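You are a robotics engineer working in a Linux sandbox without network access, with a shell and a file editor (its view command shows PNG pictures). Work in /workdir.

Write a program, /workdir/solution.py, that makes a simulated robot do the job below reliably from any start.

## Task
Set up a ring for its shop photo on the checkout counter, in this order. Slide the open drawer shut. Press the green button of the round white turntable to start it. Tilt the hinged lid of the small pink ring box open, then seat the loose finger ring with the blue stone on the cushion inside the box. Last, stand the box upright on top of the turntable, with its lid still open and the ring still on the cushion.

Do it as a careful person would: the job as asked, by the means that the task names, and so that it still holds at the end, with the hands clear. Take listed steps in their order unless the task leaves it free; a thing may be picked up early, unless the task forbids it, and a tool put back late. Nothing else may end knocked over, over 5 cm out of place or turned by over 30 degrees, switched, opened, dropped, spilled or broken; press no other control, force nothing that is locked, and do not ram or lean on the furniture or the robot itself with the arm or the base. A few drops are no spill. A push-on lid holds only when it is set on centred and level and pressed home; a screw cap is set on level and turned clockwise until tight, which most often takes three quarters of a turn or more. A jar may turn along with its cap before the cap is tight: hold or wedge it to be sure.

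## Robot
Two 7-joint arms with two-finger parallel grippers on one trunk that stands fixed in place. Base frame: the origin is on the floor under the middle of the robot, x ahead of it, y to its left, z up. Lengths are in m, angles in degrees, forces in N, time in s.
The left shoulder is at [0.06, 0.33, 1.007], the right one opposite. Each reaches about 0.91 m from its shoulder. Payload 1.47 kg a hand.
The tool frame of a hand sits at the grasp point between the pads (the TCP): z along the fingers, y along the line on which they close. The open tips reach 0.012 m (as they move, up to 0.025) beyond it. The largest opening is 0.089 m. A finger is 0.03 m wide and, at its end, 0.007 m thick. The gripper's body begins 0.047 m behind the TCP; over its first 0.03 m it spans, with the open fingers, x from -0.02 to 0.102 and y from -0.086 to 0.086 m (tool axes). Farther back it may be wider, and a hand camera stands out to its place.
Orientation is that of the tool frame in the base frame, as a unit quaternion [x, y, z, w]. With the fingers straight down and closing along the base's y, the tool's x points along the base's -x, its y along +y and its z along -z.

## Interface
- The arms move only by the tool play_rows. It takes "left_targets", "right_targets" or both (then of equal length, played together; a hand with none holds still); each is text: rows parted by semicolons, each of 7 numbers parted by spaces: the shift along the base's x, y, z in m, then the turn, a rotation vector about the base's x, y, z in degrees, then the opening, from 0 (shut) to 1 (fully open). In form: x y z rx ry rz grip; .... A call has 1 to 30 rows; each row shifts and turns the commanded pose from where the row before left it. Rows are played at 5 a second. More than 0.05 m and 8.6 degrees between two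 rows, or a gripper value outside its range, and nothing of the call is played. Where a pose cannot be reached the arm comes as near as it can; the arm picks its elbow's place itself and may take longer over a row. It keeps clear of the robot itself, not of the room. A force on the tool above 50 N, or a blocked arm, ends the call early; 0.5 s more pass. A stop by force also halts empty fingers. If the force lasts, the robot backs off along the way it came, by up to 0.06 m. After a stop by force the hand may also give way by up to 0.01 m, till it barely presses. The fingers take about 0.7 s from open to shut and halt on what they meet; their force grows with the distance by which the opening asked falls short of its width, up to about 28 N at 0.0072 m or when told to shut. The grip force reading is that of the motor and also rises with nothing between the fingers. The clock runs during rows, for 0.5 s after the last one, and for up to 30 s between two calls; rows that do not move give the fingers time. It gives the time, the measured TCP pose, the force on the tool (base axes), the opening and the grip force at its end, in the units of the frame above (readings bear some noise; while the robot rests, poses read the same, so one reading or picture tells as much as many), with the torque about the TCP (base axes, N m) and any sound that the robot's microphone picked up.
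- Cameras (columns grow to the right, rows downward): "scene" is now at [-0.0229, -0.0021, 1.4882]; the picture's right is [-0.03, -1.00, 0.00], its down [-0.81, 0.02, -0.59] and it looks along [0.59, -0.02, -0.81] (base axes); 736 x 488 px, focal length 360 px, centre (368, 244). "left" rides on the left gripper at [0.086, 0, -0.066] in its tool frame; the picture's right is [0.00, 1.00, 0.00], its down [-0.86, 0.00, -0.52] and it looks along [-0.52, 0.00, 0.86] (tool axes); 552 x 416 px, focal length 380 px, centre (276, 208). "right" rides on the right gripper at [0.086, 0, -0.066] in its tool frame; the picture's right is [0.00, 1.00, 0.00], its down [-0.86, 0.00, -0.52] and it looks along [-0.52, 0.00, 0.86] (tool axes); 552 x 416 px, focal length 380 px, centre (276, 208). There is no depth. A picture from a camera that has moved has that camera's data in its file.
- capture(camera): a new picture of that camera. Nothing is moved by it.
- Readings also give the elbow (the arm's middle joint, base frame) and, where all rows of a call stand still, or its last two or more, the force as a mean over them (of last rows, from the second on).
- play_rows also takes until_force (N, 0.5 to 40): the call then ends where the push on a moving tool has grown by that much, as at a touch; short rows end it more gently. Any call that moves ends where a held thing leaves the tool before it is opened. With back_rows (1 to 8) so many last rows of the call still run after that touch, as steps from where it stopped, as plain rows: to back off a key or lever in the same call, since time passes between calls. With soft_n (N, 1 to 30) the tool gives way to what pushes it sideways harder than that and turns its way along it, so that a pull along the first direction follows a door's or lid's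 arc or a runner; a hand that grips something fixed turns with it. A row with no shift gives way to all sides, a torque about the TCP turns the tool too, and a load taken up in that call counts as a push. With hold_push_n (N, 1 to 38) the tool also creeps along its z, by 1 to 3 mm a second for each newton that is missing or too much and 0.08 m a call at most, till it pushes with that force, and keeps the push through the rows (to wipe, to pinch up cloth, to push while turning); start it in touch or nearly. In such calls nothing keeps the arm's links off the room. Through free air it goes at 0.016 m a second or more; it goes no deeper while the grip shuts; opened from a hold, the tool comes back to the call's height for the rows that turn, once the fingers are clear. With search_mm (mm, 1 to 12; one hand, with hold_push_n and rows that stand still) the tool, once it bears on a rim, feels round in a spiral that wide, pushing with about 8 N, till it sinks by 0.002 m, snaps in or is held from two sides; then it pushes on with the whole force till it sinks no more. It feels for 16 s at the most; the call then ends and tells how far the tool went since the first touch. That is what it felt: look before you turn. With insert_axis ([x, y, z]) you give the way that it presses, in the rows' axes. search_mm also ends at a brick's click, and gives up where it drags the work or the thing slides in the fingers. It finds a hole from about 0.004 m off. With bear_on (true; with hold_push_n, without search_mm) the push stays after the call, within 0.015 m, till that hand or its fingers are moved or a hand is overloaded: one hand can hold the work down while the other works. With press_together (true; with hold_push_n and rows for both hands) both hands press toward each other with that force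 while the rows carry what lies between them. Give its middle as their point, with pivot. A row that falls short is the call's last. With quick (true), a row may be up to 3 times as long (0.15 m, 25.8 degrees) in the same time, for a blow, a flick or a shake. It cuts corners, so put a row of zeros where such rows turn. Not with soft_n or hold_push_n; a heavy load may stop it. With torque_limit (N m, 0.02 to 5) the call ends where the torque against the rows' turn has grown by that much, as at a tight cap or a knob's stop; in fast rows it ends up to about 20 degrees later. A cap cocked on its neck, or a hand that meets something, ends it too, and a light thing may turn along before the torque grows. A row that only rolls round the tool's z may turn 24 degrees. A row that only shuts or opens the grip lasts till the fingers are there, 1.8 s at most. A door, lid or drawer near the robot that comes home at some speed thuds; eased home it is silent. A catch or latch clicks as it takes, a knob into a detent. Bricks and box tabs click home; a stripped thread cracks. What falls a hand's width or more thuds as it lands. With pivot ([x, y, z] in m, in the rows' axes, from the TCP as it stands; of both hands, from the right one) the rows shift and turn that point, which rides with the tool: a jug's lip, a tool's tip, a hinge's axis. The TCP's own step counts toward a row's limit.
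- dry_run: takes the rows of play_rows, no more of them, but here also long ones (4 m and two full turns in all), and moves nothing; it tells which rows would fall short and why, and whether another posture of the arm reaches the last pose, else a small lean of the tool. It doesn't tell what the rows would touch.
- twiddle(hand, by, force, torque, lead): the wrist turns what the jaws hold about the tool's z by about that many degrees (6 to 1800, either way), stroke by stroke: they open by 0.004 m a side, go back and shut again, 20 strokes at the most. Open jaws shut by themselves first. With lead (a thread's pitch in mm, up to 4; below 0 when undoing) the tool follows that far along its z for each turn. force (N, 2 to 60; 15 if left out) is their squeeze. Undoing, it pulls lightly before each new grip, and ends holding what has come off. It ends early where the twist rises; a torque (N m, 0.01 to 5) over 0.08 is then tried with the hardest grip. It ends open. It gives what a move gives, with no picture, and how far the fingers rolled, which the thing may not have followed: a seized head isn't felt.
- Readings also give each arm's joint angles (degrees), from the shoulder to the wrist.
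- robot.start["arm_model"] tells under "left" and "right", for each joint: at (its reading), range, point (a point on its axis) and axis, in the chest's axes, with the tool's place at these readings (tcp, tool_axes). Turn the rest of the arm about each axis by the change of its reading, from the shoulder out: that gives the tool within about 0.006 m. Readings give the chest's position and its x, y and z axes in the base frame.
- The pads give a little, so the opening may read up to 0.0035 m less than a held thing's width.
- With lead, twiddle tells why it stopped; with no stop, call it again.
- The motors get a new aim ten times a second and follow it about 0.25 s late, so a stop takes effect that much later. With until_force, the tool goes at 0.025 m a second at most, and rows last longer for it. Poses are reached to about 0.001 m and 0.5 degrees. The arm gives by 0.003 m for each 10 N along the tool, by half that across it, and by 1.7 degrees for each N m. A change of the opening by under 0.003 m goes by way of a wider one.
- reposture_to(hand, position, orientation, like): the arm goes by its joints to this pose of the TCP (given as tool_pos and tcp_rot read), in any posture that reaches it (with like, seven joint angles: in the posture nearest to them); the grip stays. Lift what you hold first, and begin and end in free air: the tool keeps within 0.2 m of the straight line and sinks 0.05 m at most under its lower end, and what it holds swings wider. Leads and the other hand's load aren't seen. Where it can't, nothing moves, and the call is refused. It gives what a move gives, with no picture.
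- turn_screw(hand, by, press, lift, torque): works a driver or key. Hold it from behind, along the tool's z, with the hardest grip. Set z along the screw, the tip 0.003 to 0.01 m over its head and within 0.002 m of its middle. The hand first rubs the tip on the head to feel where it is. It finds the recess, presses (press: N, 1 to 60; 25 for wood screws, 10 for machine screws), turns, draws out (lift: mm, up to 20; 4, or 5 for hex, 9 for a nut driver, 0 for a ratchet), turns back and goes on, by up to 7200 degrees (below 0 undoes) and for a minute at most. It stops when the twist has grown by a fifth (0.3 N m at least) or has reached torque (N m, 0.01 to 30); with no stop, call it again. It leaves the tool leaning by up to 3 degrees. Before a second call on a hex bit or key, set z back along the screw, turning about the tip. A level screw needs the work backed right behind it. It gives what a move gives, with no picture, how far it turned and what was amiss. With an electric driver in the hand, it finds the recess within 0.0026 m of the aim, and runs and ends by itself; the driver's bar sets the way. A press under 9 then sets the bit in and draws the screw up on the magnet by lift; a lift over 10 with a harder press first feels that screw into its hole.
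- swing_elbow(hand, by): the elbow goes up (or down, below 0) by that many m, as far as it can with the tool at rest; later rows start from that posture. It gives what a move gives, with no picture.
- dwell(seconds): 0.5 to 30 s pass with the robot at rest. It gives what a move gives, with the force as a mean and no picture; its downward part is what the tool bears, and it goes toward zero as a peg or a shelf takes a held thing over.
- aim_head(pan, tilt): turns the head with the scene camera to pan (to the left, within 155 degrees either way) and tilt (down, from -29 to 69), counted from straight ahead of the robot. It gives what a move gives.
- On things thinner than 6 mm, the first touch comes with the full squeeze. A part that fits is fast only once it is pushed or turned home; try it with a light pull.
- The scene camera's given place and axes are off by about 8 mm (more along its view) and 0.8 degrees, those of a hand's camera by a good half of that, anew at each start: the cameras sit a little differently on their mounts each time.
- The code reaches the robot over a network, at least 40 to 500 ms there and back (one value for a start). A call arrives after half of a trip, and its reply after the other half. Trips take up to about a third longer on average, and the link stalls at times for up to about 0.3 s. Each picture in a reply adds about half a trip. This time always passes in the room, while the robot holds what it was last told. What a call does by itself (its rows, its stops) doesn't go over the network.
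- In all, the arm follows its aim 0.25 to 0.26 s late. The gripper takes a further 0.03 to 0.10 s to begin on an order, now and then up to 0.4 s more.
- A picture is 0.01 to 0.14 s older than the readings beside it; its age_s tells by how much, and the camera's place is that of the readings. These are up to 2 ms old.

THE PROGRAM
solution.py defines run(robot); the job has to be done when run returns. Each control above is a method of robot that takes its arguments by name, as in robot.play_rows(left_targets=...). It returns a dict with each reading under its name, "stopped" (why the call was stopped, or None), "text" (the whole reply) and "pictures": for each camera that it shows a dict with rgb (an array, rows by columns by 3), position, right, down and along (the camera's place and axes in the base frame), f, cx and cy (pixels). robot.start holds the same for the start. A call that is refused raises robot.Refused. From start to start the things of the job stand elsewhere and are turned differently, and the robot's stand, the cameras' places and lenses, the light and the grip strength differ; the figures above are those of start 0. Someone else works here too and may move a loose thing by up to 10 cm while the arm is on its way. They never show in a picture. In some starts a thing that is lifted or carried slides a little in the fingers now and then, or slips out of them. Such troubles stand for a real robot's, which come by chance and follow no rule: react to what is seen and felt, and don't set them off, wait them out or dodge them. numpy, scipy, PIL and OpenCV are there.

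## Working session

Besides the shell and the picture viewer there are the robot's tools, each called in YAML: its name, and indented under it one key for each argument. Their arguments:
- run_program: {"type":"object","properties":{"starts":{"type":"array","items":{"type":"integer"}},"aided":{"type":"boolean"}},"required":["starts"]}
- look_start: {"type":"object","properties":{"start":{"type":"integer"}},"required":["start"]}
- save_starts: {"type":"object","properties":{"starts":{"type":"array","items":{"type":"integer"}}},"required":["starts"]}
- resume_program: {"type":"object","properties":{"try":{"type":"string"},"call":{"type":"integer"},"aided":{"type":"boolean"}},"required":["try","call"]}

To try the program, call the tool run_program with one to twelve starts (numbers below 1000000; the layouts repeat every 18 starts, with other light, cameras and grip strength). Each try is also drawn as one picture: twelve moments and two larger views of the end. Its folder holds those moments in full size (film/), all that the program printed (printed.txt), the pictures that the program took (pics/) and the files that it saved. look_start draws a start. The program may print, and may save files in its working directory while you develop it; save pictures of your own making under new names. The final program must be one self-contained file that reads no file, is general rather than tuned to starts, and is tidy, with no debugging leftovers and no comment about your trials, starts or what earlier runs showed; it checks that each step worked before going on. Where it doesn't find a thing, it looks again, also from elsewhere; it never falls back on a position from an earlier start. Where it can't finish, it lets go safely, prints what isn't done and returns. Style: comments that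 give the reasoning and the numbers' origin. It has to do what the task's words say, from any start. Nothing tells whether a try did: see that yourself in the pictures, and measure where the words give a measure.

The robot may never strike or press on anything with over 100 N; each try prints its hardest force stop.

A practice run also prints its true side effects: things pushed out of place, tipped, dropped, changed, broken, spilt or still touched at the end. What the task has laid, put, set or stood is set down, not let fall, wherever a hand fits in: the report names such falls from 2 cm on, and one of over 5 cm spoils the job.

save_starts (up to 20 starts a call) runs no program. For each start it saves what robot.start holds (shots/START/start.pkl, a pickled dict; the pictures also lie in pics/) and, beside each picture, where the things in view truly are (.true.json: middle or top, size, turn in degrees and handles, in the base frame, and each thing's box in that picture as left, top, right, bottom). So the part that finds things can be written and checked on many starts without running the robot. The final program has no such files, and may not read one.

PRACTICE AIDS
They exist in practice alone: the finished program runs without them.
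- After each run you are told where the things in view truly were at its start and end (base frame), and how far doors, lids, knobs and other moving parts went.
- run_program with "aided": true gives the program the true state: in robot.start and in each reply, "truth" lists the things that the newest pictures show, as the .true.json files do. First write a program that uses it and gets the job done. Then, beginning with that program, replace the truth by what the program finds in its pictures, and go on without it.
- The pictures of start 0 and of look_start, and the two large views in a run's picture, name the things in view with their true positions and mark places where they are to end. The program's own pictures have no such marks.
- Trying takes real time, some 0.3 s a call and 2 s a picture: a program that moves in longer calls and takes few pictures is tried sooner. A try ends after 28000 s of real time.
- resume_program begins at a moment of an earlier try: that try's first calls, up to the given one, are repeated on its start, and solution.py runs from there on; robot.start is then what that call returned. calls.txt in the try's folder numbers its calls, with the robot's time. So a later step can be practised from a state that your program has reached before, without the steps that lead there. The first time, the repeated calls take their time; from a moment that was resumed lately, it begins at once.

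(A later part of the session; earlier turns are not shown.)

```bash
cd /workdir && ls && ls runs && wc -l dev/final.py dev/hook.py solution.py && sed -n 1,420p dev/final.py
```

```text
dev
pics
runs
shots
solution.py
start0
002_start1
003_start0
004_start0
005_start0
006_start0
007_start1
008_start10
008_start11
008_start16
008_start6
010_start100
010_start103
010_start106
010_start110
010_start114
010_start119
  1043 dev/final.py
    33 dev/hook.py
  1076 solution.py
  2152 total
"""Set up a ring for its shop photo.

Shut the drawer, start the turntable, open the ring box, seat the ring and stand the box on the
turntable. The head camera gives the rough layout; the right hand's camera measures each thing just
before it is touched. The right arm does the work while the left one stays out of the way.

Lengths are in m, angles in degrees, forces in N. A heading is an angle about the base's z, from x.
"""
from collections import namedtuple

import cv2
import numpy as np
from scipy.ndimage import map_coordinates
from scipy.optimize import least_squares, minimize
from scipy.spatial.transform import Rotation

UP = np.array([0.0, 0.0, 1.0])

# Heights and sizes of the shop's things, as measured on them. The cameras give no depth, so these
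# turn pixels into places; where each thing stands is always taken from the pictures.
COUNTER = 0.86
SLAB = 0.03              # thickness of the counter top
OVERHANG = 0.018         # of the counter top, over the shut drawer's front
DRAWER_RIM = 0.82
PLATE_TOP = 0.91
PLATE_RADIUS = 0.098
BUTTON_HEIGHT = 0.88
BOX_WIDTH = 0.050        # along the hinge
BOX_DEPTH = 0.052
BASE_HEIGHT = 0.022      # the cushion is flush with the top of the base
HINGE_HEIGHT = 0.023
LID_HEIGHT = 0.0184
BOX_ROUNDING = 0.0058
LID_STOP = 95
RING_RADIUS = 0.010      # to the middle of the band
RING_MIDDLE = 0.004      # height at which the band shows when the ring lies flat

# The robot, from its description and its arm model.
FULL = 0.0888                                  # the largest opening
FINGER = 0.015                                 # half a finger's width
CAMERA = np.array([0.086, 0.0, -0.066])        # in the tool frame
CAMERA_TILT = 31                               # the tool's tilt at which the camera looks straight down
SHOULDERS = {"left": np.array([0.06, 0.33, 1.007]), "right": np.array([0.06, -0.33, 1.007])}

# With the TCP this high the fingertips clear the open lid (0.935) and the rubber stamp (0.938).
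TRAVEL = 0.98
# Camera heights over the counter. From WIDE the fingers clear everything on it; CLOSE gives 0.5 mm a pixel.
WIDE, CLOSE = 0.30, 0.235
# Parked here the hands are off the counter and out of the head camera's view of the work.
PARKED = {"left": ([0.25, 0.50, 1.15], -60), "right": ([0.25, -0.42, 1.15], 90)}

Ring = namedtuple("Ring", "centre stone")


class Trouble(Exception):
    """A step of the job cannot be finished."""


# ---------------------------------------------------------------------------------------- geometry

def wrap(angle):
    return (angle + 180) % 360 - 180


def level(heading):
    """The level unit vector with this heading."""
    heading = np.radians(heading)
    return np.stack([np.cos(heading), np.sin(heading), np.zeros_like(heading)], axis=-1)


def heading_of(vector):
    return np.degrees(np.arctan2(vector[1], vector[0]))


def at(point, z):
    return np.array([point[0], point[1], z])


def apart(points, point):
    """Distance as seen from above."""
    return np.linalg.norm((np.asarray(points) - point)[..., :2], axis=-1)


def grid(xs, ys, z):
    x, y = np.meshgrid(xs, ys, indexing="ij")
    return np.stack([x, y, np.full_like(x, z)], axis=-1)


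def patch(centre, half, step):
    """A level square of points round a centre."""
    offsets = step * np.arange(-round(half / step), round(half / step) + 1)
    return grid(centre[0] + offsets, centre[1] + offsets, centre[2])


def radii(half, step):
    return np.linalg.norm(patch(np.zeros(3), half, step), axis=-1)


def tool_axes(heading, tilt):
    """The tool frame with level jaws, its camera side toward heading and the fingers tilted that way from straight down."""
    ahead, sine, cosine = level(heading), np.sin(np.radians(tilt)), np.cos(np.radians(tilt))
    x, z = cosine * ahead + sine * UP, sine * ahead - cosine * UP
    return np.column_stack([x, np.cross(z, x), z])


def tip_reach(opening):
    """How far the fingertips lie beyond the TCP: they swing on 0.055 m links, from 0.012 m open to 0.025 m shut."""
    return np.sqrt(0.055 ** 2 - (opening / 2 - 0.009) ** 2) - 0.030


def tcp_for(tip, heading, tilt, opening, across=0.0):
    """The TCP that puts the fingertips' end, at the tool's x = across, on a point."""
    return tip - tool_axes(heading, tilt) @ [across, 0, tip_reach(opening)]


def finger_points(opening, side, margin=0.0):
    """Points on a finger (tool frame), which thickens from 0.007 m at its end to the body's span 0.06 m higher up."""
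    profile = [(-margin, -margin), (0.007 + margin, -margin), (0.014 + margin, 0.025), (0.028, 0.04), (0.042, 0.06), (-margin, 0.04)]
    return np.array([(x, side * (opening / 2 + out), tip_reach(opening) - back)
                     for x in (-FINGER - margin, 0, FINGER + margin) for out, back in profile])


def hand_points(tcp, heading, tilt, opening):
    """Points on both fingers and under the camera: the parts of the hand that come near things."""
    camera = [(x, y, -0.047) for x in (0.05, 0.075, 0.102) for y in (-0.025, 0.025)]
    points = np.concatenate([finger_points(opening, -1), finger_points(opening, 1), camera])
    return tcp + points @ tool_axes(heading, tilt).T


class Box:
    """The ring box: the middle of its underside, the heading of the side opposite the hinge, the lid's angle."""

    def __init__(self, centre, front, lid):
        self.centre, self.front, self.lid = centre, front, lid
        self.ahead, self.side = level(front), level(front + 90)
        self.hinge = centre - self.ahead * BOX_DEPTH / 2 + UP * HINGE_HEIGHT
        self.cushion = centre + UP * BASE_HEIGHT

    def lid_axes(self, lid):
        """From the hinge toward the lid's free edge, and from its rim toward its top."""
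        sine, cosine = np.sin(np.radians(lid)), np.cos(np.radians(lid))
        return np.array([self.ahead * cosine + UP * sine, UP * cosine - self.ahead * sine])

    def corners(self, inset=0.0):
        lid = [(along, up) for along in (inset, BOX_DEPTH - inset) for up in (inset, LID_HEIGHT - inset)]
        base = [(along, up - HINGE_HEIGHT) for along in (inset, BOX_DEPTH - inset) for up in (inset, BASE_HEIGHT - inset)]
        outline = self.hinge + np.concatenate([lid @ self.lid_axes(self.lid), base @ self.lid_axes(0)])
        across = self.side * (BOX_WIDTH / 2 - inset)
        return np.concatenate([outline + across, outline - across])

    def distance(self, points):
        """About how far points lie outside the box; below zero inside it."""
        offset = points - self.hinge
        beside = np.abs(offset @ self.side) - BOX_WIDTH / 2
        base = np.maximum(np.abs(offset @ self.ahead - BOX_DEPTH / 2) - BOX_DEPTH / 2, offset @ UP)
        half = np.array([BOX_DEPTH, LID_HEIGHT]) / 2
        lid = (np.abs(offset @ self.lid_axes(self.lid).T - half) - half).max(axis=-1)
        return np.maximum(beside, np.minimum(base, lid))


# ------------------------------------------------------------------------------------------ seeing

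class View:
    """A picture with its camera. Colours are log ratios, which exposure and shadow hardly change."""

    def __init__(self, picture):
        self.axes = np.array([picture["right"], picture["down"], picture["along"]], float)
        self.position = np.array(picture["position"], float)
        self.focal = picture["f"]
        self.centre = np.array([picture["cx"], picture["cy"]]) - 0.5
        self.rgb = cv2.GaussianBlur(np.asarray(picture["rgb"], np.float32), (0, 0), 0.8)
        logs = np.log(self.rgb + 30)      # the offset keeps the grain of dark parts out of the ratios
        self.light = logs.mean(axis=2)
        self.red = logs[..., 0] - logs[..., 1]
        self.blue = logs[..., 2] - logs[..., 1]
        self.white = self.light - 2 * np.abs(self.red)
        # Wood, its glare and grey things all lie near blue = -0.75 red; the box lies about 0.3 above that line.
        self.pink = self.blue + 0.75 * self.red
        self.pink -= np.median(self.pink)
        # Where an outline may be cut off: at the picture's border, and at whatever is covered later.
        self.covered = np.pad(np.zeros(np.subtract(self.pink.shape, 4), np.uint8), 2, constant_values=1)

    def project(self, points):
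        local = (points - self.position) @ self.axes.T
        return local[..., :2] / np.maximum(local[..., 2:], 1e-3) * self.focal + self.centre

    def cast(self, pixel, z):
        """Where a pixel's ray meets the height z."""
        ray = np.append((pixel - self.centre) / self.focal, 1) @ self.axes
        return self.position + ray * (z - self.position[2]) / ray[2]

    def sample(self, image, points, outside=0.0):
        pixels = self.project(points)
        return map_coordinates(image, [pixels[..., 1], pixels[..., 0]], order=1, cval=outside)

    def pixel_size(self, z):
        return (self.position[2] - z) / self.focal

    def paint(self, mask, solid):
        """Set the pixels that a convex solid covers."""
        cv2.fillConvexPoly(mask, cv2.convexHull(self.project(solid).round().astype(np.int32)), 1)


def mean_over(image, kernel):
    return cv2.filter2D(image.astype(np.float32), -1, (kernel / kernel.sum()).astype(np.float32))


def morph(image, operation, rows, columns):
    return cv2.morphologyEx(image.astype(np.uint8), operation, np.ones((rows, columns), np.uint8))


def peak(score):
    return np.unravel_index(score.argmax(), score.shape)


def blobs(mask, least):
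    """The (column, row) pixels of each connected part of at least that area."""
    count, labels, stats, _ = cv2.connectedComponentsWithStats(mask.astype(np.uint8))
    return [np.argwhere(labels == k)[:, ::-1] for k in range(1, count) if stats[k, cv2.CC_STAT_AREA] >= least]


def find_mount_error(view, tcp, rotation, opening):
    """How far the hand camera sits from its given place (camera axes), from where it sees the black fingertips.

    Returns the shift and the contrast across the fitted outline.
    """
    # Edges of a fingertip, measured on the gripper (tool frame, y from the pad), and the way out of the finger.
    edges = [((0.016, 0.0053, 0.0100), (0.016, 0.0025, 0.0100), 8, (0, 0, 1)),
             ((0.016, 0.0063, 0.0080), (0.016, 0.0063, -0.0040), 14, (0, 1, 0)),
             ((0.011, -0.0004, 0.0113), (-0.010, -0.0004, 0.0113), 14, (0, -1, 0)),
             ((-0.0135, -0.0004, 0.0073), (-0.0135, -0.0004, -0.0027), 8, (0, -1, 0))]
    points = np.concatenate([np.linspace(start, end, count) for start, end, count, _ in edges]) + [0, opening / 2, 0]
    outward = np.concatenate([np.tile(way, (count, 1)) for _, _, count, way in edges])
    points, outward = (np.concatenate([half, half * [1, -1, 1]]) @ rotation.T for half in (points, outward))

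    def contrast(shifts, image, reach):
        seen = tcp + points - (shifts @ view.axes)[..., None, :]
        return np.tanh(view.sample(image, seen + reach * outward) - view.sample(image, seen - reach * outward)).mean(axis=-1)

    # Three times the stated error of the mount, which is larger along the view.
    across, along = np.arange(-0.012, 0.0121, 0.001), np.arange(-0.021, 0.0211, 0.003)
    shifts = np.stack(np.meshgrid(across, across, along), axis=-1).reshape(-1, 3)
    start = shifts[contrast(shifts, cv2.GaussianBlur(view.light, (0, 0), 2), 0.001).argmax()]
    fit = minimize(lambda shift: -contrast(shift, view.light, 0.0004), start, method="Nelder-Mead",
                   options=dict(initial_simplex=np.vstack([start, start + 0.001 * np.eye(3)]), xatol=2e-5))
    return fit.x, -fit.fun


def find_counter_edge(view):
    """The x of the counter's front edge: the step from the pale cabinet to dark red wood."""
    xs = np.arange(0.2, 0.8, 0.002)
    woody = view.sample(3 * view.red - view.light, grid(xs, np.arange(-0.45, 0.5, 0.01), COUNTER - SLAB), np.nan)
    step = np.convolve(np.median(np.nan_to_num(woody[10:] - woody[:-10]), axis=1), np.ones(9) / 9, "same")
    return xs[5 + step.argmax()] if step.max() > 0.4 else None


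def find_open_drawer(view, edge):
    """The middle of the open drawer's front, from the yellow pine that shows before the counter; None if none shows."""
    xs, ys = edge - np.arange(0.025, 0.36, 0.003), np.arange(-0.6, 0.6, 0.003)
    blue = view.sample(view.blue, grid(xs, ys, DRAWER_RIM), np.nan)
    pine = morph(blue < np.nanpercentile(blue[:5], 70) - 0.12, cv2.MORPH_OPEN, 3, 3)
    across = np.nonzero(pine[:5].any(axis=0))[0]
    if len(across) < 12:
        return None
    depth = np.argmin(pine[:, across[0]:across[-1]].sum(axis=1) >= 4)
    return np.array([xs[depth] - 0.018, (ys[across[0]] + ys[across[-1]]) / 2, DRAWER_RIM])     # the front is 0.018 m thick


def find_button(view, turntable):
    """The green spot on the turntable's rim. The green keys of other devices lie much farther from it."""
    green = np.minimum(-view.red, -view.blue) > 0.13
    spots = [view.cast(pixels.mean(axis=0), BUTTON_HEIGHT) for pixels in sorted(blobs(green, 3), key=len, reverse=True)]
    return next((spot for spot in spots if abs(apart(spot, turntable) - PLATE_RADIUS) < 0.035), None)


def spot_turntable(view, edge):
    """Roughly where the turntable and its button are: the best white disc that has a green spot on its rim."""
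    plan = grid(np.arange(edge, edge + 0.7, 0.005), np.arange(-0.7, 0.7, 0.005), PLATE_TOP)
    white, r = view.sample(view.white, plan, np.median(view.white)), radii(0.15, 0.005)
    all_white = cv2.erode(cv2.blur(white, (5, 5)), (r < 0.075).astype(np.uint8))
    disc = all_white + mean_over(white, r < 0.1) - 2 * mean_over(white, (r > 0.105) & (r < 0.15))
    while disc.max() > 1.0:       # half of what white on this dark wood gives
        centre = plan[peak(disc)]
        button = find_button(view, centre)
        if button is not None:
            return centre, button
        disc[apart(plan, centre) < 0.1] = 0
    return None


def find_turntable(view, near):
    """The middle of the plate, from its rim in a picture from above."""
    plan, r = patch(at(near, PLATE_TOP), 0.2, 0.001), radii(0.105, 0.001) - PLATE_RADIUS
    white = view.sample(view.white, plan, np.median(view.white))
    rim = mean_over(white, (r > -0.005) & (r < 0)) - mean_over(white, (r > 0) & (r < 0.005))
    rim[apart(plan, near) > 0.095] = 0
    return plan[peak(rim)] if rim.max() > 0.4 else None


def find_tick(view, turntable):
    """The heading of the black mark near the plate's rim."""
    headings = np.arange(360.0)
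    light = view.sample(view.light, turntable + level(headings) * np.linspace(0.080, 0.090, 6)[:, None, None]).mean(axis=0)
    dark = np.minimum(np.roll(light, 7), np.roll(light, -7)) - light
    return headings[dark.argmax()] if dark.max() > 0.06 else None


def fit_box(view, pixels, floor):
    """The upright box whose outline fits these pixels best, and the mean misfit in mm.

    Each tangent to the pixels spans a plane with the camera, and the box has to touch that plane.
    Where the outline is cut off, the box may reach beyond it.
    """
    ways = level(np.arange(0, 360, 7.5))[:, :2]
    extents = (pixels - view.centre) @ ways.T
    columns, rows = pixels[extents.argmax(axis=0)].T
    cut = view.covered[rows, columns] > 0
    if cut.mean() > 0.6:
        return None, np.inf
    normals = np.column_stack([ways, -(extents.max(axis=0) + 0.3) / view.focal]) @ view.axes
    normals /= np.linalg.norm(normals, axis=1, keepdims=True)

    def model(x, y, front, lid=0.0):
        return Box(np.array([x, y, floor]), front, lid)

    def misfit(pose):
        beyond = 1000 * (((model(*pose).corners(BOX_ROUNDING) - view.position) @ normals.T).max(axis=0) + BOX_ROUNDING)
        return np.where(cut & (beyond > 0), 0.02 * beyond, beyond)

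    x, y, _ = view.cast(pixels.mean(axis=0), floor + 0.03)
    guesses = [(x, y, front) for front in range(0, 180, 45)]
    guesses += [(x, y, front, lid) for front in range(0, 360, 60) for lid in (45, LID_STOP)]
    fits = [least_squares(misfit, guess, x_scale=[0.001, 0.001, 2, 2][:len(guess)], loss="soft_l1", f_scale=0.5, max_nfev=25)
            for guess in guesses]
    # A lid fitted as barely open only soaks up noise: such a box counts as shut.
    best = min((fit for fit in fits if len(fit.x) == 3 or 12 < fit.x[3] < LID_STOP + 12), key=lambda fit: np.abs(fit.fun).mean())
    return model(*best.x), np.abs(best.fun).sum() / np.count_nonzero(~cut)


def find_box(view, floor=COUNTER):
    """The ring box standing at the height floor. Other pink or red things don't have its size and shape."""
    pixel = view.pixel_size(floor)
    least, gap = (0.014 / pixel) ** 2, int(0.008 / pixel) + 1
    pink = np.zeros(view.pink.shape, bool)
    for columns, rows in (pixels.T for pixels in blobs(morph(view.pink > 0.17, cv2.MORPH_OPEN, 3, 3), least)):
        # Its reflection in the varnish is paler than the box, and the red ink pad is stronger.
        pink[rows, columns] = 0.21 < np.median(view.pink[rows, columns]) < 0.5
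    groups = blobs(morph(pink, cv2.MORPH_DILATE, gap, gap), least)            # an open lid can show apart from the base
    fits = [fit_box(view, group[pink[group[:, 1], group[:, 0]]], floor) for group in groups]
    box, misfit = min(fits, key=lambda fit: fit[1], default=(None, np.inf))
    return box if misfit < 0.5 + 600 * pixel else None


def follow_box(view, box):
    """The open box, found again near where it was by its white cushion in the pink rim; the lid may be hidden."""
    plan, offsets = patch(box.cushion, 0.045, 0.0005), patch(np.zeros(3), 0.035, 0.0005)
    square = np.maximum(np.abs(offsets @ box.ahead), np.abs(offsets @ box.side))
    colour = view.sample(view.pink + view.red, plan)
    score = mean_over(colour, (square > 0.0205) & (square < 0.024)) - mean_over(colour, (square > 0.016) & (square < 0.0195))
    score[apart(plan, box.centre) > 0.02] = 0
    return Box(at(plan[peak(score)], box.centre[2]), box.front, box.lid) if score.max() > 0.3 else None


def lid_gapes(view):
    """Whether the held lid has parted from the base: the cushion then splits the pink between the fingers in two."""
    column, row = view.centre.astype(int)
    pink = np.median(view.pink[row - 100:row + 70, column - 40:column + 40], axis=1, keepdims=True) > 0.2
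    return len(blobs(morph(pink, cv2.MORPH_CLOSE, 3, 1), 15)) > 1


def find_ring(view, near, half, possible=None):
    """The ring lying flat within half of a point: a thin, dark and golden circle on plain ground."""
    step = 0.001 if half > 0.06 else 0.0005
    plan = patch(near + UP * RING_MIDDLE, half + 0.021, step)
    light, blue = (view.sample(image, plan, np.nan) for image in (view.light, view.blue))
    # A black-hat keeps what is darker than its surroundings and thinner than 0.01 m, and so drops glare and shadow.
    disc = (radii(0.005, step) < 0.0051).astype(np.uint8)
    dark, gold = (cv2.morphologyEx(np.nan_to_num(image), cv2.MORPH_BLACKHAT, disc) for image in (light + blue, blue))
    band = np.minimum(dark + 2 * gold, 0.8)
    offsets = patch(np.zeros(3), 0.021, step)
    r, sector = np.linalg.norm(offsets, axis=-1), np.arctan2(offsets[..., 1], offsets[..., 0]) // (np.pi / 4) % 8
    circle = np.exp(-((r - RING_RADIUS) / 0.0015) ** 2)
    # The weaker sectors count, so that a mere arc fails; the weakest may hold a highlight.
    score = np.sort([mean_over(band, circle * (sector == k)) for k in range(8)], axis=0)[1:6].mean(axis=0)
    score -= mean_over(band, (r > 0.016) & (r < 0.021)) + mean_over(band, r < 0.005) / 2
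    score *= (mean_over(np.isfinite(light), r < 0.013) > 0.99) & (mean_over(gold, circle) > 0.05) & (apart(plan, near) < half)
    if possible:
        score *= possible(plan)
    if score.max() < 0.28:      # a ring scores about 0.5; wood grain and the edges of other things stay under 0.25
        return None
    centre, headings = plan[peak(score)], np.arange(0.0, 360, 5)
    stone = view.sample(view.blue - view.red, centre + level(headings) * np.linspace(0.012, 0.015, 4)[:, None, None])
    return Ring(centre - UP * RING_MIDDLE, headings[stone.mean(axis=0).argmax()])


def bare_wood(view, edge):
    """The pixels that show the bare counter. Glare is missed, but it lies elsewhere in the next picture."""
    warm = np.log((view.rgb[..., 0] + 6) / (view.rgb[..., 1] + 6))        # a small offset, so shadows stay wood
    counter = view.sample(warm, grid(np.arange(edge, edge + 0.5, 0.01), np.arange(-0.7, 0.7, 0.01), COUNTER), np.nan)
    return (warm > 0.45 * np.nanpercentile(counter, 75)) & (view.pink > -0.09) & (view.pink < 0.15)


class Space:
    """Where the hand may go. A point is free if some picture shows bare counter behind it."""

    MARGIN = 0.012      # more room than this is as good as any

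    def __init__(self, edge, turntable):
        self.edge, self.turntable, self.views = edge, turntable, []

    def add(self, view, box=None, doubt=0.0):
        """Take in a picture whose camera may be off by doubt."""
        band = int(0.006 / view.pixel_size(COUNTER)) | 1
        free = morph(bare_wood(view, self.edge), cv2.MORPH_CLOSE, band, band)
        # The turntable, the box and the thin ring are known by their shapes, so they needn't block what is above them.
        rim = self.turntable + level(np.arange(0.0, 360, 10)) * (PLATE_RADIUS + 0.012)
        view.paint(free, np.concatenate([rim, rim - UP * (PLATE_TOP - COUNTER)]))
        if box:
            view.paint(free, box.corners(-0.004))
        free[view.covered > 0] = 0
```

```bash
cd /workdir && sed -n 420,760p dev/final.py
```

```text
        free[view.covered > 0] = 0
        self.views.append((view, cv2.distanceTransform(free, cv2.DIST_L2, 3), doubt))

    def crowding(self, points, box=None, ring=None):
        """A cost that grows by 1 for each point that touches something, and by less for each that comes near."""
        room = np.where(points[:, 0] < self.edge + 0.02, self.MARGIN, 0.0)
        for view, distance, doubt in self.views:
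            depth = (points - view.position) @ view.axes[2]
            room = np.maximum(room, view.sample(distance, points) * depth / view.focal - doubt)
        room = np.minimum(room, np.maximum(apart(points, self.turntable) - PLATE_RADIUS - 0.006, points[:, 2] - PLATE_TOP))
        if box:
            room = np.minimum(room, box.distance(points))
        if ring:
            room = np.minimum(room, np.maximum(apart(points, ring.centre) - 0.015, points[:, 2] - ring.centre[2] - 0.006))
        return np.sum((1 - np.clip(room / self.MARGIN, 0, 1)) ** 2)


# ------------------------------------------------------------------------------------------ moving

class Hand:
    """One arm, with its jaws always level. Rows are relative, so the commanded pose is tracked here."""

    def __init__(self, robot, name, readings):
        self.robot, self.name, self.readings = robot, name, readings
        self.opening = FULL
        self.mount_error, self.mount_contrast = np.zeros(3), 0.0
        # The last joint tells which way round the wrist is wound, which the quaternion doesn't.
        roll = self.read("joint angles")[6]
        self.heading = self.bearing(self.read("tool_pos")) + (roll if name == "left" else -roll)
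        self.take_measured_pose()

    def read(self, key):
        return np.array(self.readings[f"{self.name}_{key}"])

    def take_measured_pose(self):
        self.position, self.rotation = self.read("tool_pos"), Rotation.from_quat(self.read("tcp_rot")).as_matrix()
        self.heading += wrap(heading_of(self.rotation[:, 1]) + 90 - self.heading)
        self.tilt = np.degrees(np.arctan2(self.rotation[2, 0], -self.rotation[2, 2]))

    def bearing(self, position):
        return heading_of(position - SHOULDERS[self.name])

    def reaches(self, position, heading, tilt):
        """Whether the wrist, 0.247 m behind the TCP and set off by 0.076 m, is 0.03 m inside its reach and clear of its roll's stop."""
        fingers = tool_axes(heading, tilt)[:, 2]
        wrist = position - 0.247 * fingers - SHOULDERS[self.name]
        stretch = np.hypot(np.linalg.norm(np.cross(wrist, fingers)) - 0.076, wrist @ fingers)
        return stretch < 0.618 and abs(wrap(heading - self.bearing(position))) < 155

    def play(self, poses, **options):
        """Go through (position, heading, tilt) poses, five a second. Returns why the arm stopped, or None."""
        for first in range(0, len(poses), 30):
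            rows = []
            for position, heading, tilt in poses[first:first + 30]:
                rotation = tool_axes(heading, tilt)
                turn = Rotation.from_matrix(rotation @ self.rotation.T).as_rotvec(degrees=True)
                rows.append(" ".join(f"{value:.5f}" for value in (*(position - self.position), *turn, self.opening / FULL)))
                self.position, self.rotation, self.heading, self.tilt = position, rotation, heading, tilt
            self.readings = self.robot.play_rows(**{f"{self.name}_targets": "; ".join(rows)}, **options)
            if self.readings["stopped"]:
                self.take_measured_pose()
                return self.readings["stopped"]
        if np.linalg.norm(self.read("tool_pos") - self.position) > 0.012:
            self.take_measured_pose()
            return "fell short"
        return None

    def move(self, position, heading=None, tilt=None, speed=0.2, rest=1, **options):
        """A straight move that eases in and out, then rest rows for the arm to catch up with its aim."""
        position = np.asarray(position, float)
        bearing = self.bearing(position)
        # The wrist's roll is in mid range when the heading equals the bearing, so never turn through the opposite one.
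        turn = 0 if heading is None else bearing + wrap(heading - bearing) - self.heading
        lean = 0 if tilt is None else tilt - self.tilt
        shift = position - self.position
        count = int(np.ceil(5 * max(np.linalg.norm(shift) / speed, np.hypot(turn, lean) / 36))) + 2     # 7.2 of the 8.6 degrees a row
        pace = np.minimum(np.minimum(np.arange(1, count + 1), np.arange(count, 0, -1)), 3)
        poses = [(self.position + part * shift, self.heading + part * turn, self.tilt + part * lean)
                 for part in np.cumsum(pace) / pace.sum()]
        return self.play(poses + poses[-1:] * rest, **options)

    def rise(self, z=TRAVEL):
        return self.move(at(self.position, z), speed=0.1) if self.position[2] < z - 0.005 else None

    def travel(self, position, heading, tilt, rest=1):
        """Up, then across over the low things to a pose at or above the travel height."""
        return self.rise() or self.move(at(position, max(position[2], TRAVEL)), heading, tilt, rest=rest)

    def feel_down(self, z, force, speed=0.025):
        """Sink to the height z, but no farther than a touch. Returns whether it ended early."""
        return bool(self.move(at(self.position, z), speed=speed, rest=2, until_force=force))

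    def grip(self, opening):
        self.opening = opening
        self.play([(self.position, self.heading, self.tilt)])
        return self.read("width")

    def mean_force(self):
        self.readings = self.robot.dwell(seconds=0.6)
        return self.read("mean force")

    def look(self):
        """A picture from the hand camera, whose place is calibrated on the open fingers until they have shown clearly."""
        self.readings = self.robot.capture(camera=self.name)
        view = View(self.readings["pictures"][self.name])
        tcp, rotation, width = self.read("tool_pos"), Rotation.from_quat(self.read("tcp_rot")).as_matrix(), self.read("width")
        if self.mount_contrast < 0.55 and self.opening == FULL:
            error, contrast = find_mount_error(view, tcp, rotation, width)
            if contrast > self.mount_contrast:
                self.mount_error, self.mount_contrast = error, contrast
        view.position += self.mount_error @ view.axes
        for side in (-1, 1):
            view.paint(view.covered, tcp + finger_points(width, side, margin=0.002) @ rotation.T)
        return view

    def look_down_on(self, target, height):
        """Look straight down on a point from that height over the counter, or from as near as the arm reaches."""
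        heading = self.bearing(target)
        position = at(target, COUNTER + height) - tool_axes(heading, CAMERA_TILT) @ CAMERA
        while not self.reaches(position, heading, CAMERA_TILT):
            position -= level(heading) * 0.01
        self.travel(position, heading, CAMERA_TILT, rest=3)
        return self.look()

    def park(self):
        self.travel(*PARKED[self.name], 0)


# ----------------------------------------------------------------------------------------- the job

class Job:
    STEPS = ["shut the drawer", "start the turntable", "open the lid", "seat the ring", "stand the box on the turntable"]

    def __init__(self, robot):
        self.robot = robot
        self.hand = Hand(robot, "right", robot.start)
        self.steps_done = 0
        self.edge = self.drawer = self.button = self.space = self.overview = None
        self.box = self.ring = None       # as last seen
        self.front = None                 # where the shut box is believed to open
        self.barred = []                  # ring grasps on which a finger met something

    def do(self):
        Hand(self.robot, "left", self.robot.start).park()
        self.hand.park()
        self.survey()
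        self.shut_drawer()
        self.steps_done = 1
        self.map_counter()
        self.start_turntable()
        self.steps_done = 2
        self.set_up_box()
        self.hand.park()

    # -- finding things

    def head_view(self):
        return View(self.robot.capture(camera="scene")["pictures"]["scene"])

    def survey(self):
        """Find the counter, the turntable and the drawer with the head camera, turning the head until all show."""
        for pan, tilt in ((0, 50), (20, 45), (-20, 45), (0, 60), (0, 35)):
            self.robot.aim_head(pan=pan, tilt=tilt)
            view = self.head_view()
            edge = find_counter_edge(view)
            found = None if edge is None else spot_turntable(view, edge)
            if found:
                self.overview, self.space, self.button = view, Space(edge, found[0]), found[1]
                self.edge, self.drawer = edge, find_open_drawer(view, edge)
                if self.drawer is not None:
                    return
        raise Trouble("the open drawer wasn't found" if self.space else "the turntable wasn't found")

    def on_counter(self, points):
        """Where a loose ring can lie: on the counter, off the turntable and outside the box."""
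        possible = (points[..., 0] > self.space.edge) & (apart(points, self.space.turntable) > PLATE_RADIUS)
        return possible & (self.box.distance(points) > 0) if self.box else possible

    def inspect(self, target, height=WIDE):
        """Look down on a place and note the free room there. Returns the picture and the box and loose ring in it."""
        view = self.hand.look_down_on(target, height)
        box = find_box(view)
        self.box = box or self.box
        ring = find_ring(view, view.cast(view.centre, COUNTER), 0.85 * height, self.on_counter)
        self.ring = ring or self.ring
        self.space.add(view, box)
        return view, box, ring

    def places(self, near):
        """Where to look for a thing: first at near, then outward over the counter in steps of half a picture."""
        turntable = self.space.turntable
        lattice = grid(self.space.edge + np.array([0.11, 0.33]), turntable[1] + np.arange(-0.45, 0.3, 0.18), COUNTER)
        return [near] + sorted(lattice.reshape(-1, 3), key=lambda place: apart(place, near))

    def measure_turntable(self):
        """Find the plate's middle from straight above. Returns the picture."""
        for offset in ((0, 0, 0), (0, 0.08, 0), (0, -0.08, 0), (-0.08, 0, 0), (0.08, 0, 0)):
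            target = self.space.turntable + offset
            for _ in range(2):
                view = self.hand.look_down_on(target, WIDE + 0.03)
                centre = find_turntable(view, target)
                if centre is None:
                    break
                if apart(centre, target) < 0.02:      # from farther aside the white flank would blur the rim
                    self.space.turntable = centre
                    return view
                target = centre
        raise Trouble("the hand camera doesn't find the turntable")

    def map_counter(self):
        """Measure the turntable and look over the counter in front of it, where the box will be opened."""
        rough = self.space.turntable
        self.hand.opening = FULL
        view = self.measure_turntable()
        self.space.add(view)
        # The turntable ties the head camera's picture to the better calibrated hand camera.
        correction = self.space.turntable - rough
        self.overview.position += correction
        self.button += correction
        self.box = find_box(self.overview)
        self.space.add(self.overview, self.box, doubt=0.006)
        for side in (0.1, -0.12):
            self.inspect(np.array([self.space.edge + 0.12, self.space.turntable[1] + side, COUNTER]))

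    def look_at_box(self):
        """Measure the box from close above, searching for it if it has moved. Returns it and the ring on its cushion."""
        near = self.box.centre if self.box else at(self.space.turntable - [0.2, 0, 0], COUNTER)
        self.hand.opening = FULL
        for index, place in enumerate([near] + self.places(near)):
            close = index == 0 and self.box is not None
            view, box, _ = self.inspect(place, CLOSE if close else WIDE)
            if box and not (close and apart(box.centre, place) < 0.03):
                view, box, _ = self.inspect(box.centre, CLOSE)
            if box:
                return box, find_ring(view, box.cushion, 0.03) if box.lid > 45 else None
        raise Trouble("the ring box isn't to be seen upright on the counter")

    def look_at_ring(self):
        near = self.ring.centre if self.ring else at(self.space.turntable, COUNTER)
        self.hand.opening = FULL
        for place in self.places(near):
            _, _, ring = self.inspect(place)
            if ring and apart(ring.centre, place) > 0.06:
                _, _, ring = self.inspect(ring.centre)
            if ring:
                return ring
        raise Trouble("the ring isn't to be seen on the counter")

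    # -- the drawer and the button

    def shut_drawer(self):
        """Push the drawer home with the shut fingertips, beside its handle, which is 0.12 m wide."""
        hand = self.hand
        hand.opening = 0
        for attempt in range(3):
            # The head camera can be 0.03 m off, so come down well before the front, and by touch.
            tip = np.array([self.drawer[0] - 0.045 - 0.02 * attempt, self.drawer[1] - 0.11, DRAWER_RIM - 0.035])
            start = tcp_for(tip, 180, -10, 0)
            hand.travel(start, 180, -10)
            hand.move(start + UP * 0.055, speed=0.12)
            if hand.feel_down(start[2], 5):
                continue
            # The hand leans back as it goes, so that its body stays off the overhanging top. It eases the drawer
            # home; 15 N is well over the runners' drag.
            lean = at([max(self.edge - 0.04, tip[0] + 0.02), tip[1]], tip[2])
            home = hand.move(tcp_for(lean, 180, -35, 0), 180, -35, speed=0.025, until_force=15)
            home = home or hand.move(hand.position + [0.11, 0, 0], speed=0.025, until_force=15)
            face = (hand.position + hand.rotation @ [-FINGER, 0, tip_reach(0)])[0]
            hand.move(hand.position - [0.05, 0, 0])
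            hand.move(at(hand.position, 1.03), 180, 0)
            still_open = find_open_drawer(self.head_view(), self.edge)
            if home and still_open is None and face > self.edge - 0.025:
                self.space.edge = face - OVERHANG
                return
            if still_open is not None:
                self.drawer[0] = still_open[0]
        raise Trouble("the drawer doesn't shut")

    def plate_turns(self):
        """Whether the plate's mark moves between two pictures about a second apart."""
        for _ in range(3):
            before = find_tick(self.measure_turntable(), self.space.turntable)
            self.hand.mean_force()
            after = find_tick(self.hand.look(), self.space.turntable)
            if before is not None and after is not None:
                return abs(wrap(after - before)) > 5
        raise Trouble("the mark on the turntable can't be made out")

    def look_at_button(self):
        outward = heading_of(self.button - self.space.turntable)
        for aside in (0, 25, -25):
            view, _, _ = self.inspect(self.space.turntable + level(outward + aside) * (PLATE_RADIUS + 0.06), CLOSE + 0.02)
            button = find_button(view, self.space.turntable)
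            if button is not None:
                self.button = button
                return
        raise Trouble("the green button wasn't found")

    def start_turntable(self):
        """Press the button with the leading corner of the shut fingertips; never while the plate already turns."""
        hand, tilt = self.hand, 25        # the lean keeps the fingers above the tips off the plate's rim
        for force in (6, 6, 9, 12):       # the button needs only a few N, and much more would shove the turntable
            self.look_at_button()
            heading = heading_of(self.space.turntable - self.button)
            start = tcp_for(self.button - level(heading) * 0.017 + UP * 0.001, heading, tilt, 0, FINGER)
            if self.box and self.box.distance(hand_points(start, heading, tilt, 0)).min() < 0.006:
                self.move_box(self.look_at_box()[0])
                continue
            hand.opening = 0
            hand.travel(start, heading, tilt)
            hand.move(start + UP * 0.04, speed=0.1)
            if not hand.feel_down(start[2], 4):
                hand.move(start + level(heading) * 0.025, speed=0.012, until_force=force)
                hand.move(start)
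            hand.rise()
            hand.opening = FULL
            if self.plate_turns():
                return
        raise Trouble("the turntable doesn't start")

    # -- the box and the ring

    def set_up_box(self):
        """Look at the box and do whatever it needs next, so that a slip or a moved thing only costs a round."""
        for _ in range(20):
            box, seated = self.look_at_box()
            # Short of its stop the lid would give way when the box is carried by it.
            if box.lid < LID_STOP - 9:
                self.steps_done = 2
                self.open_lid(box)
            elif seated is None or apart(seated.centre, box.centre) > 0.007:      # beyond that the stone overhangs the cushion
                self.steps_done = 3
                self.seat_ring(box, seated)
            else:
                self.steps_done = 4
                if self.stand_box(box):
                    self.steps_done = 5
                    return
        raise Trouble("too many attempts")

    def facing(self):
```

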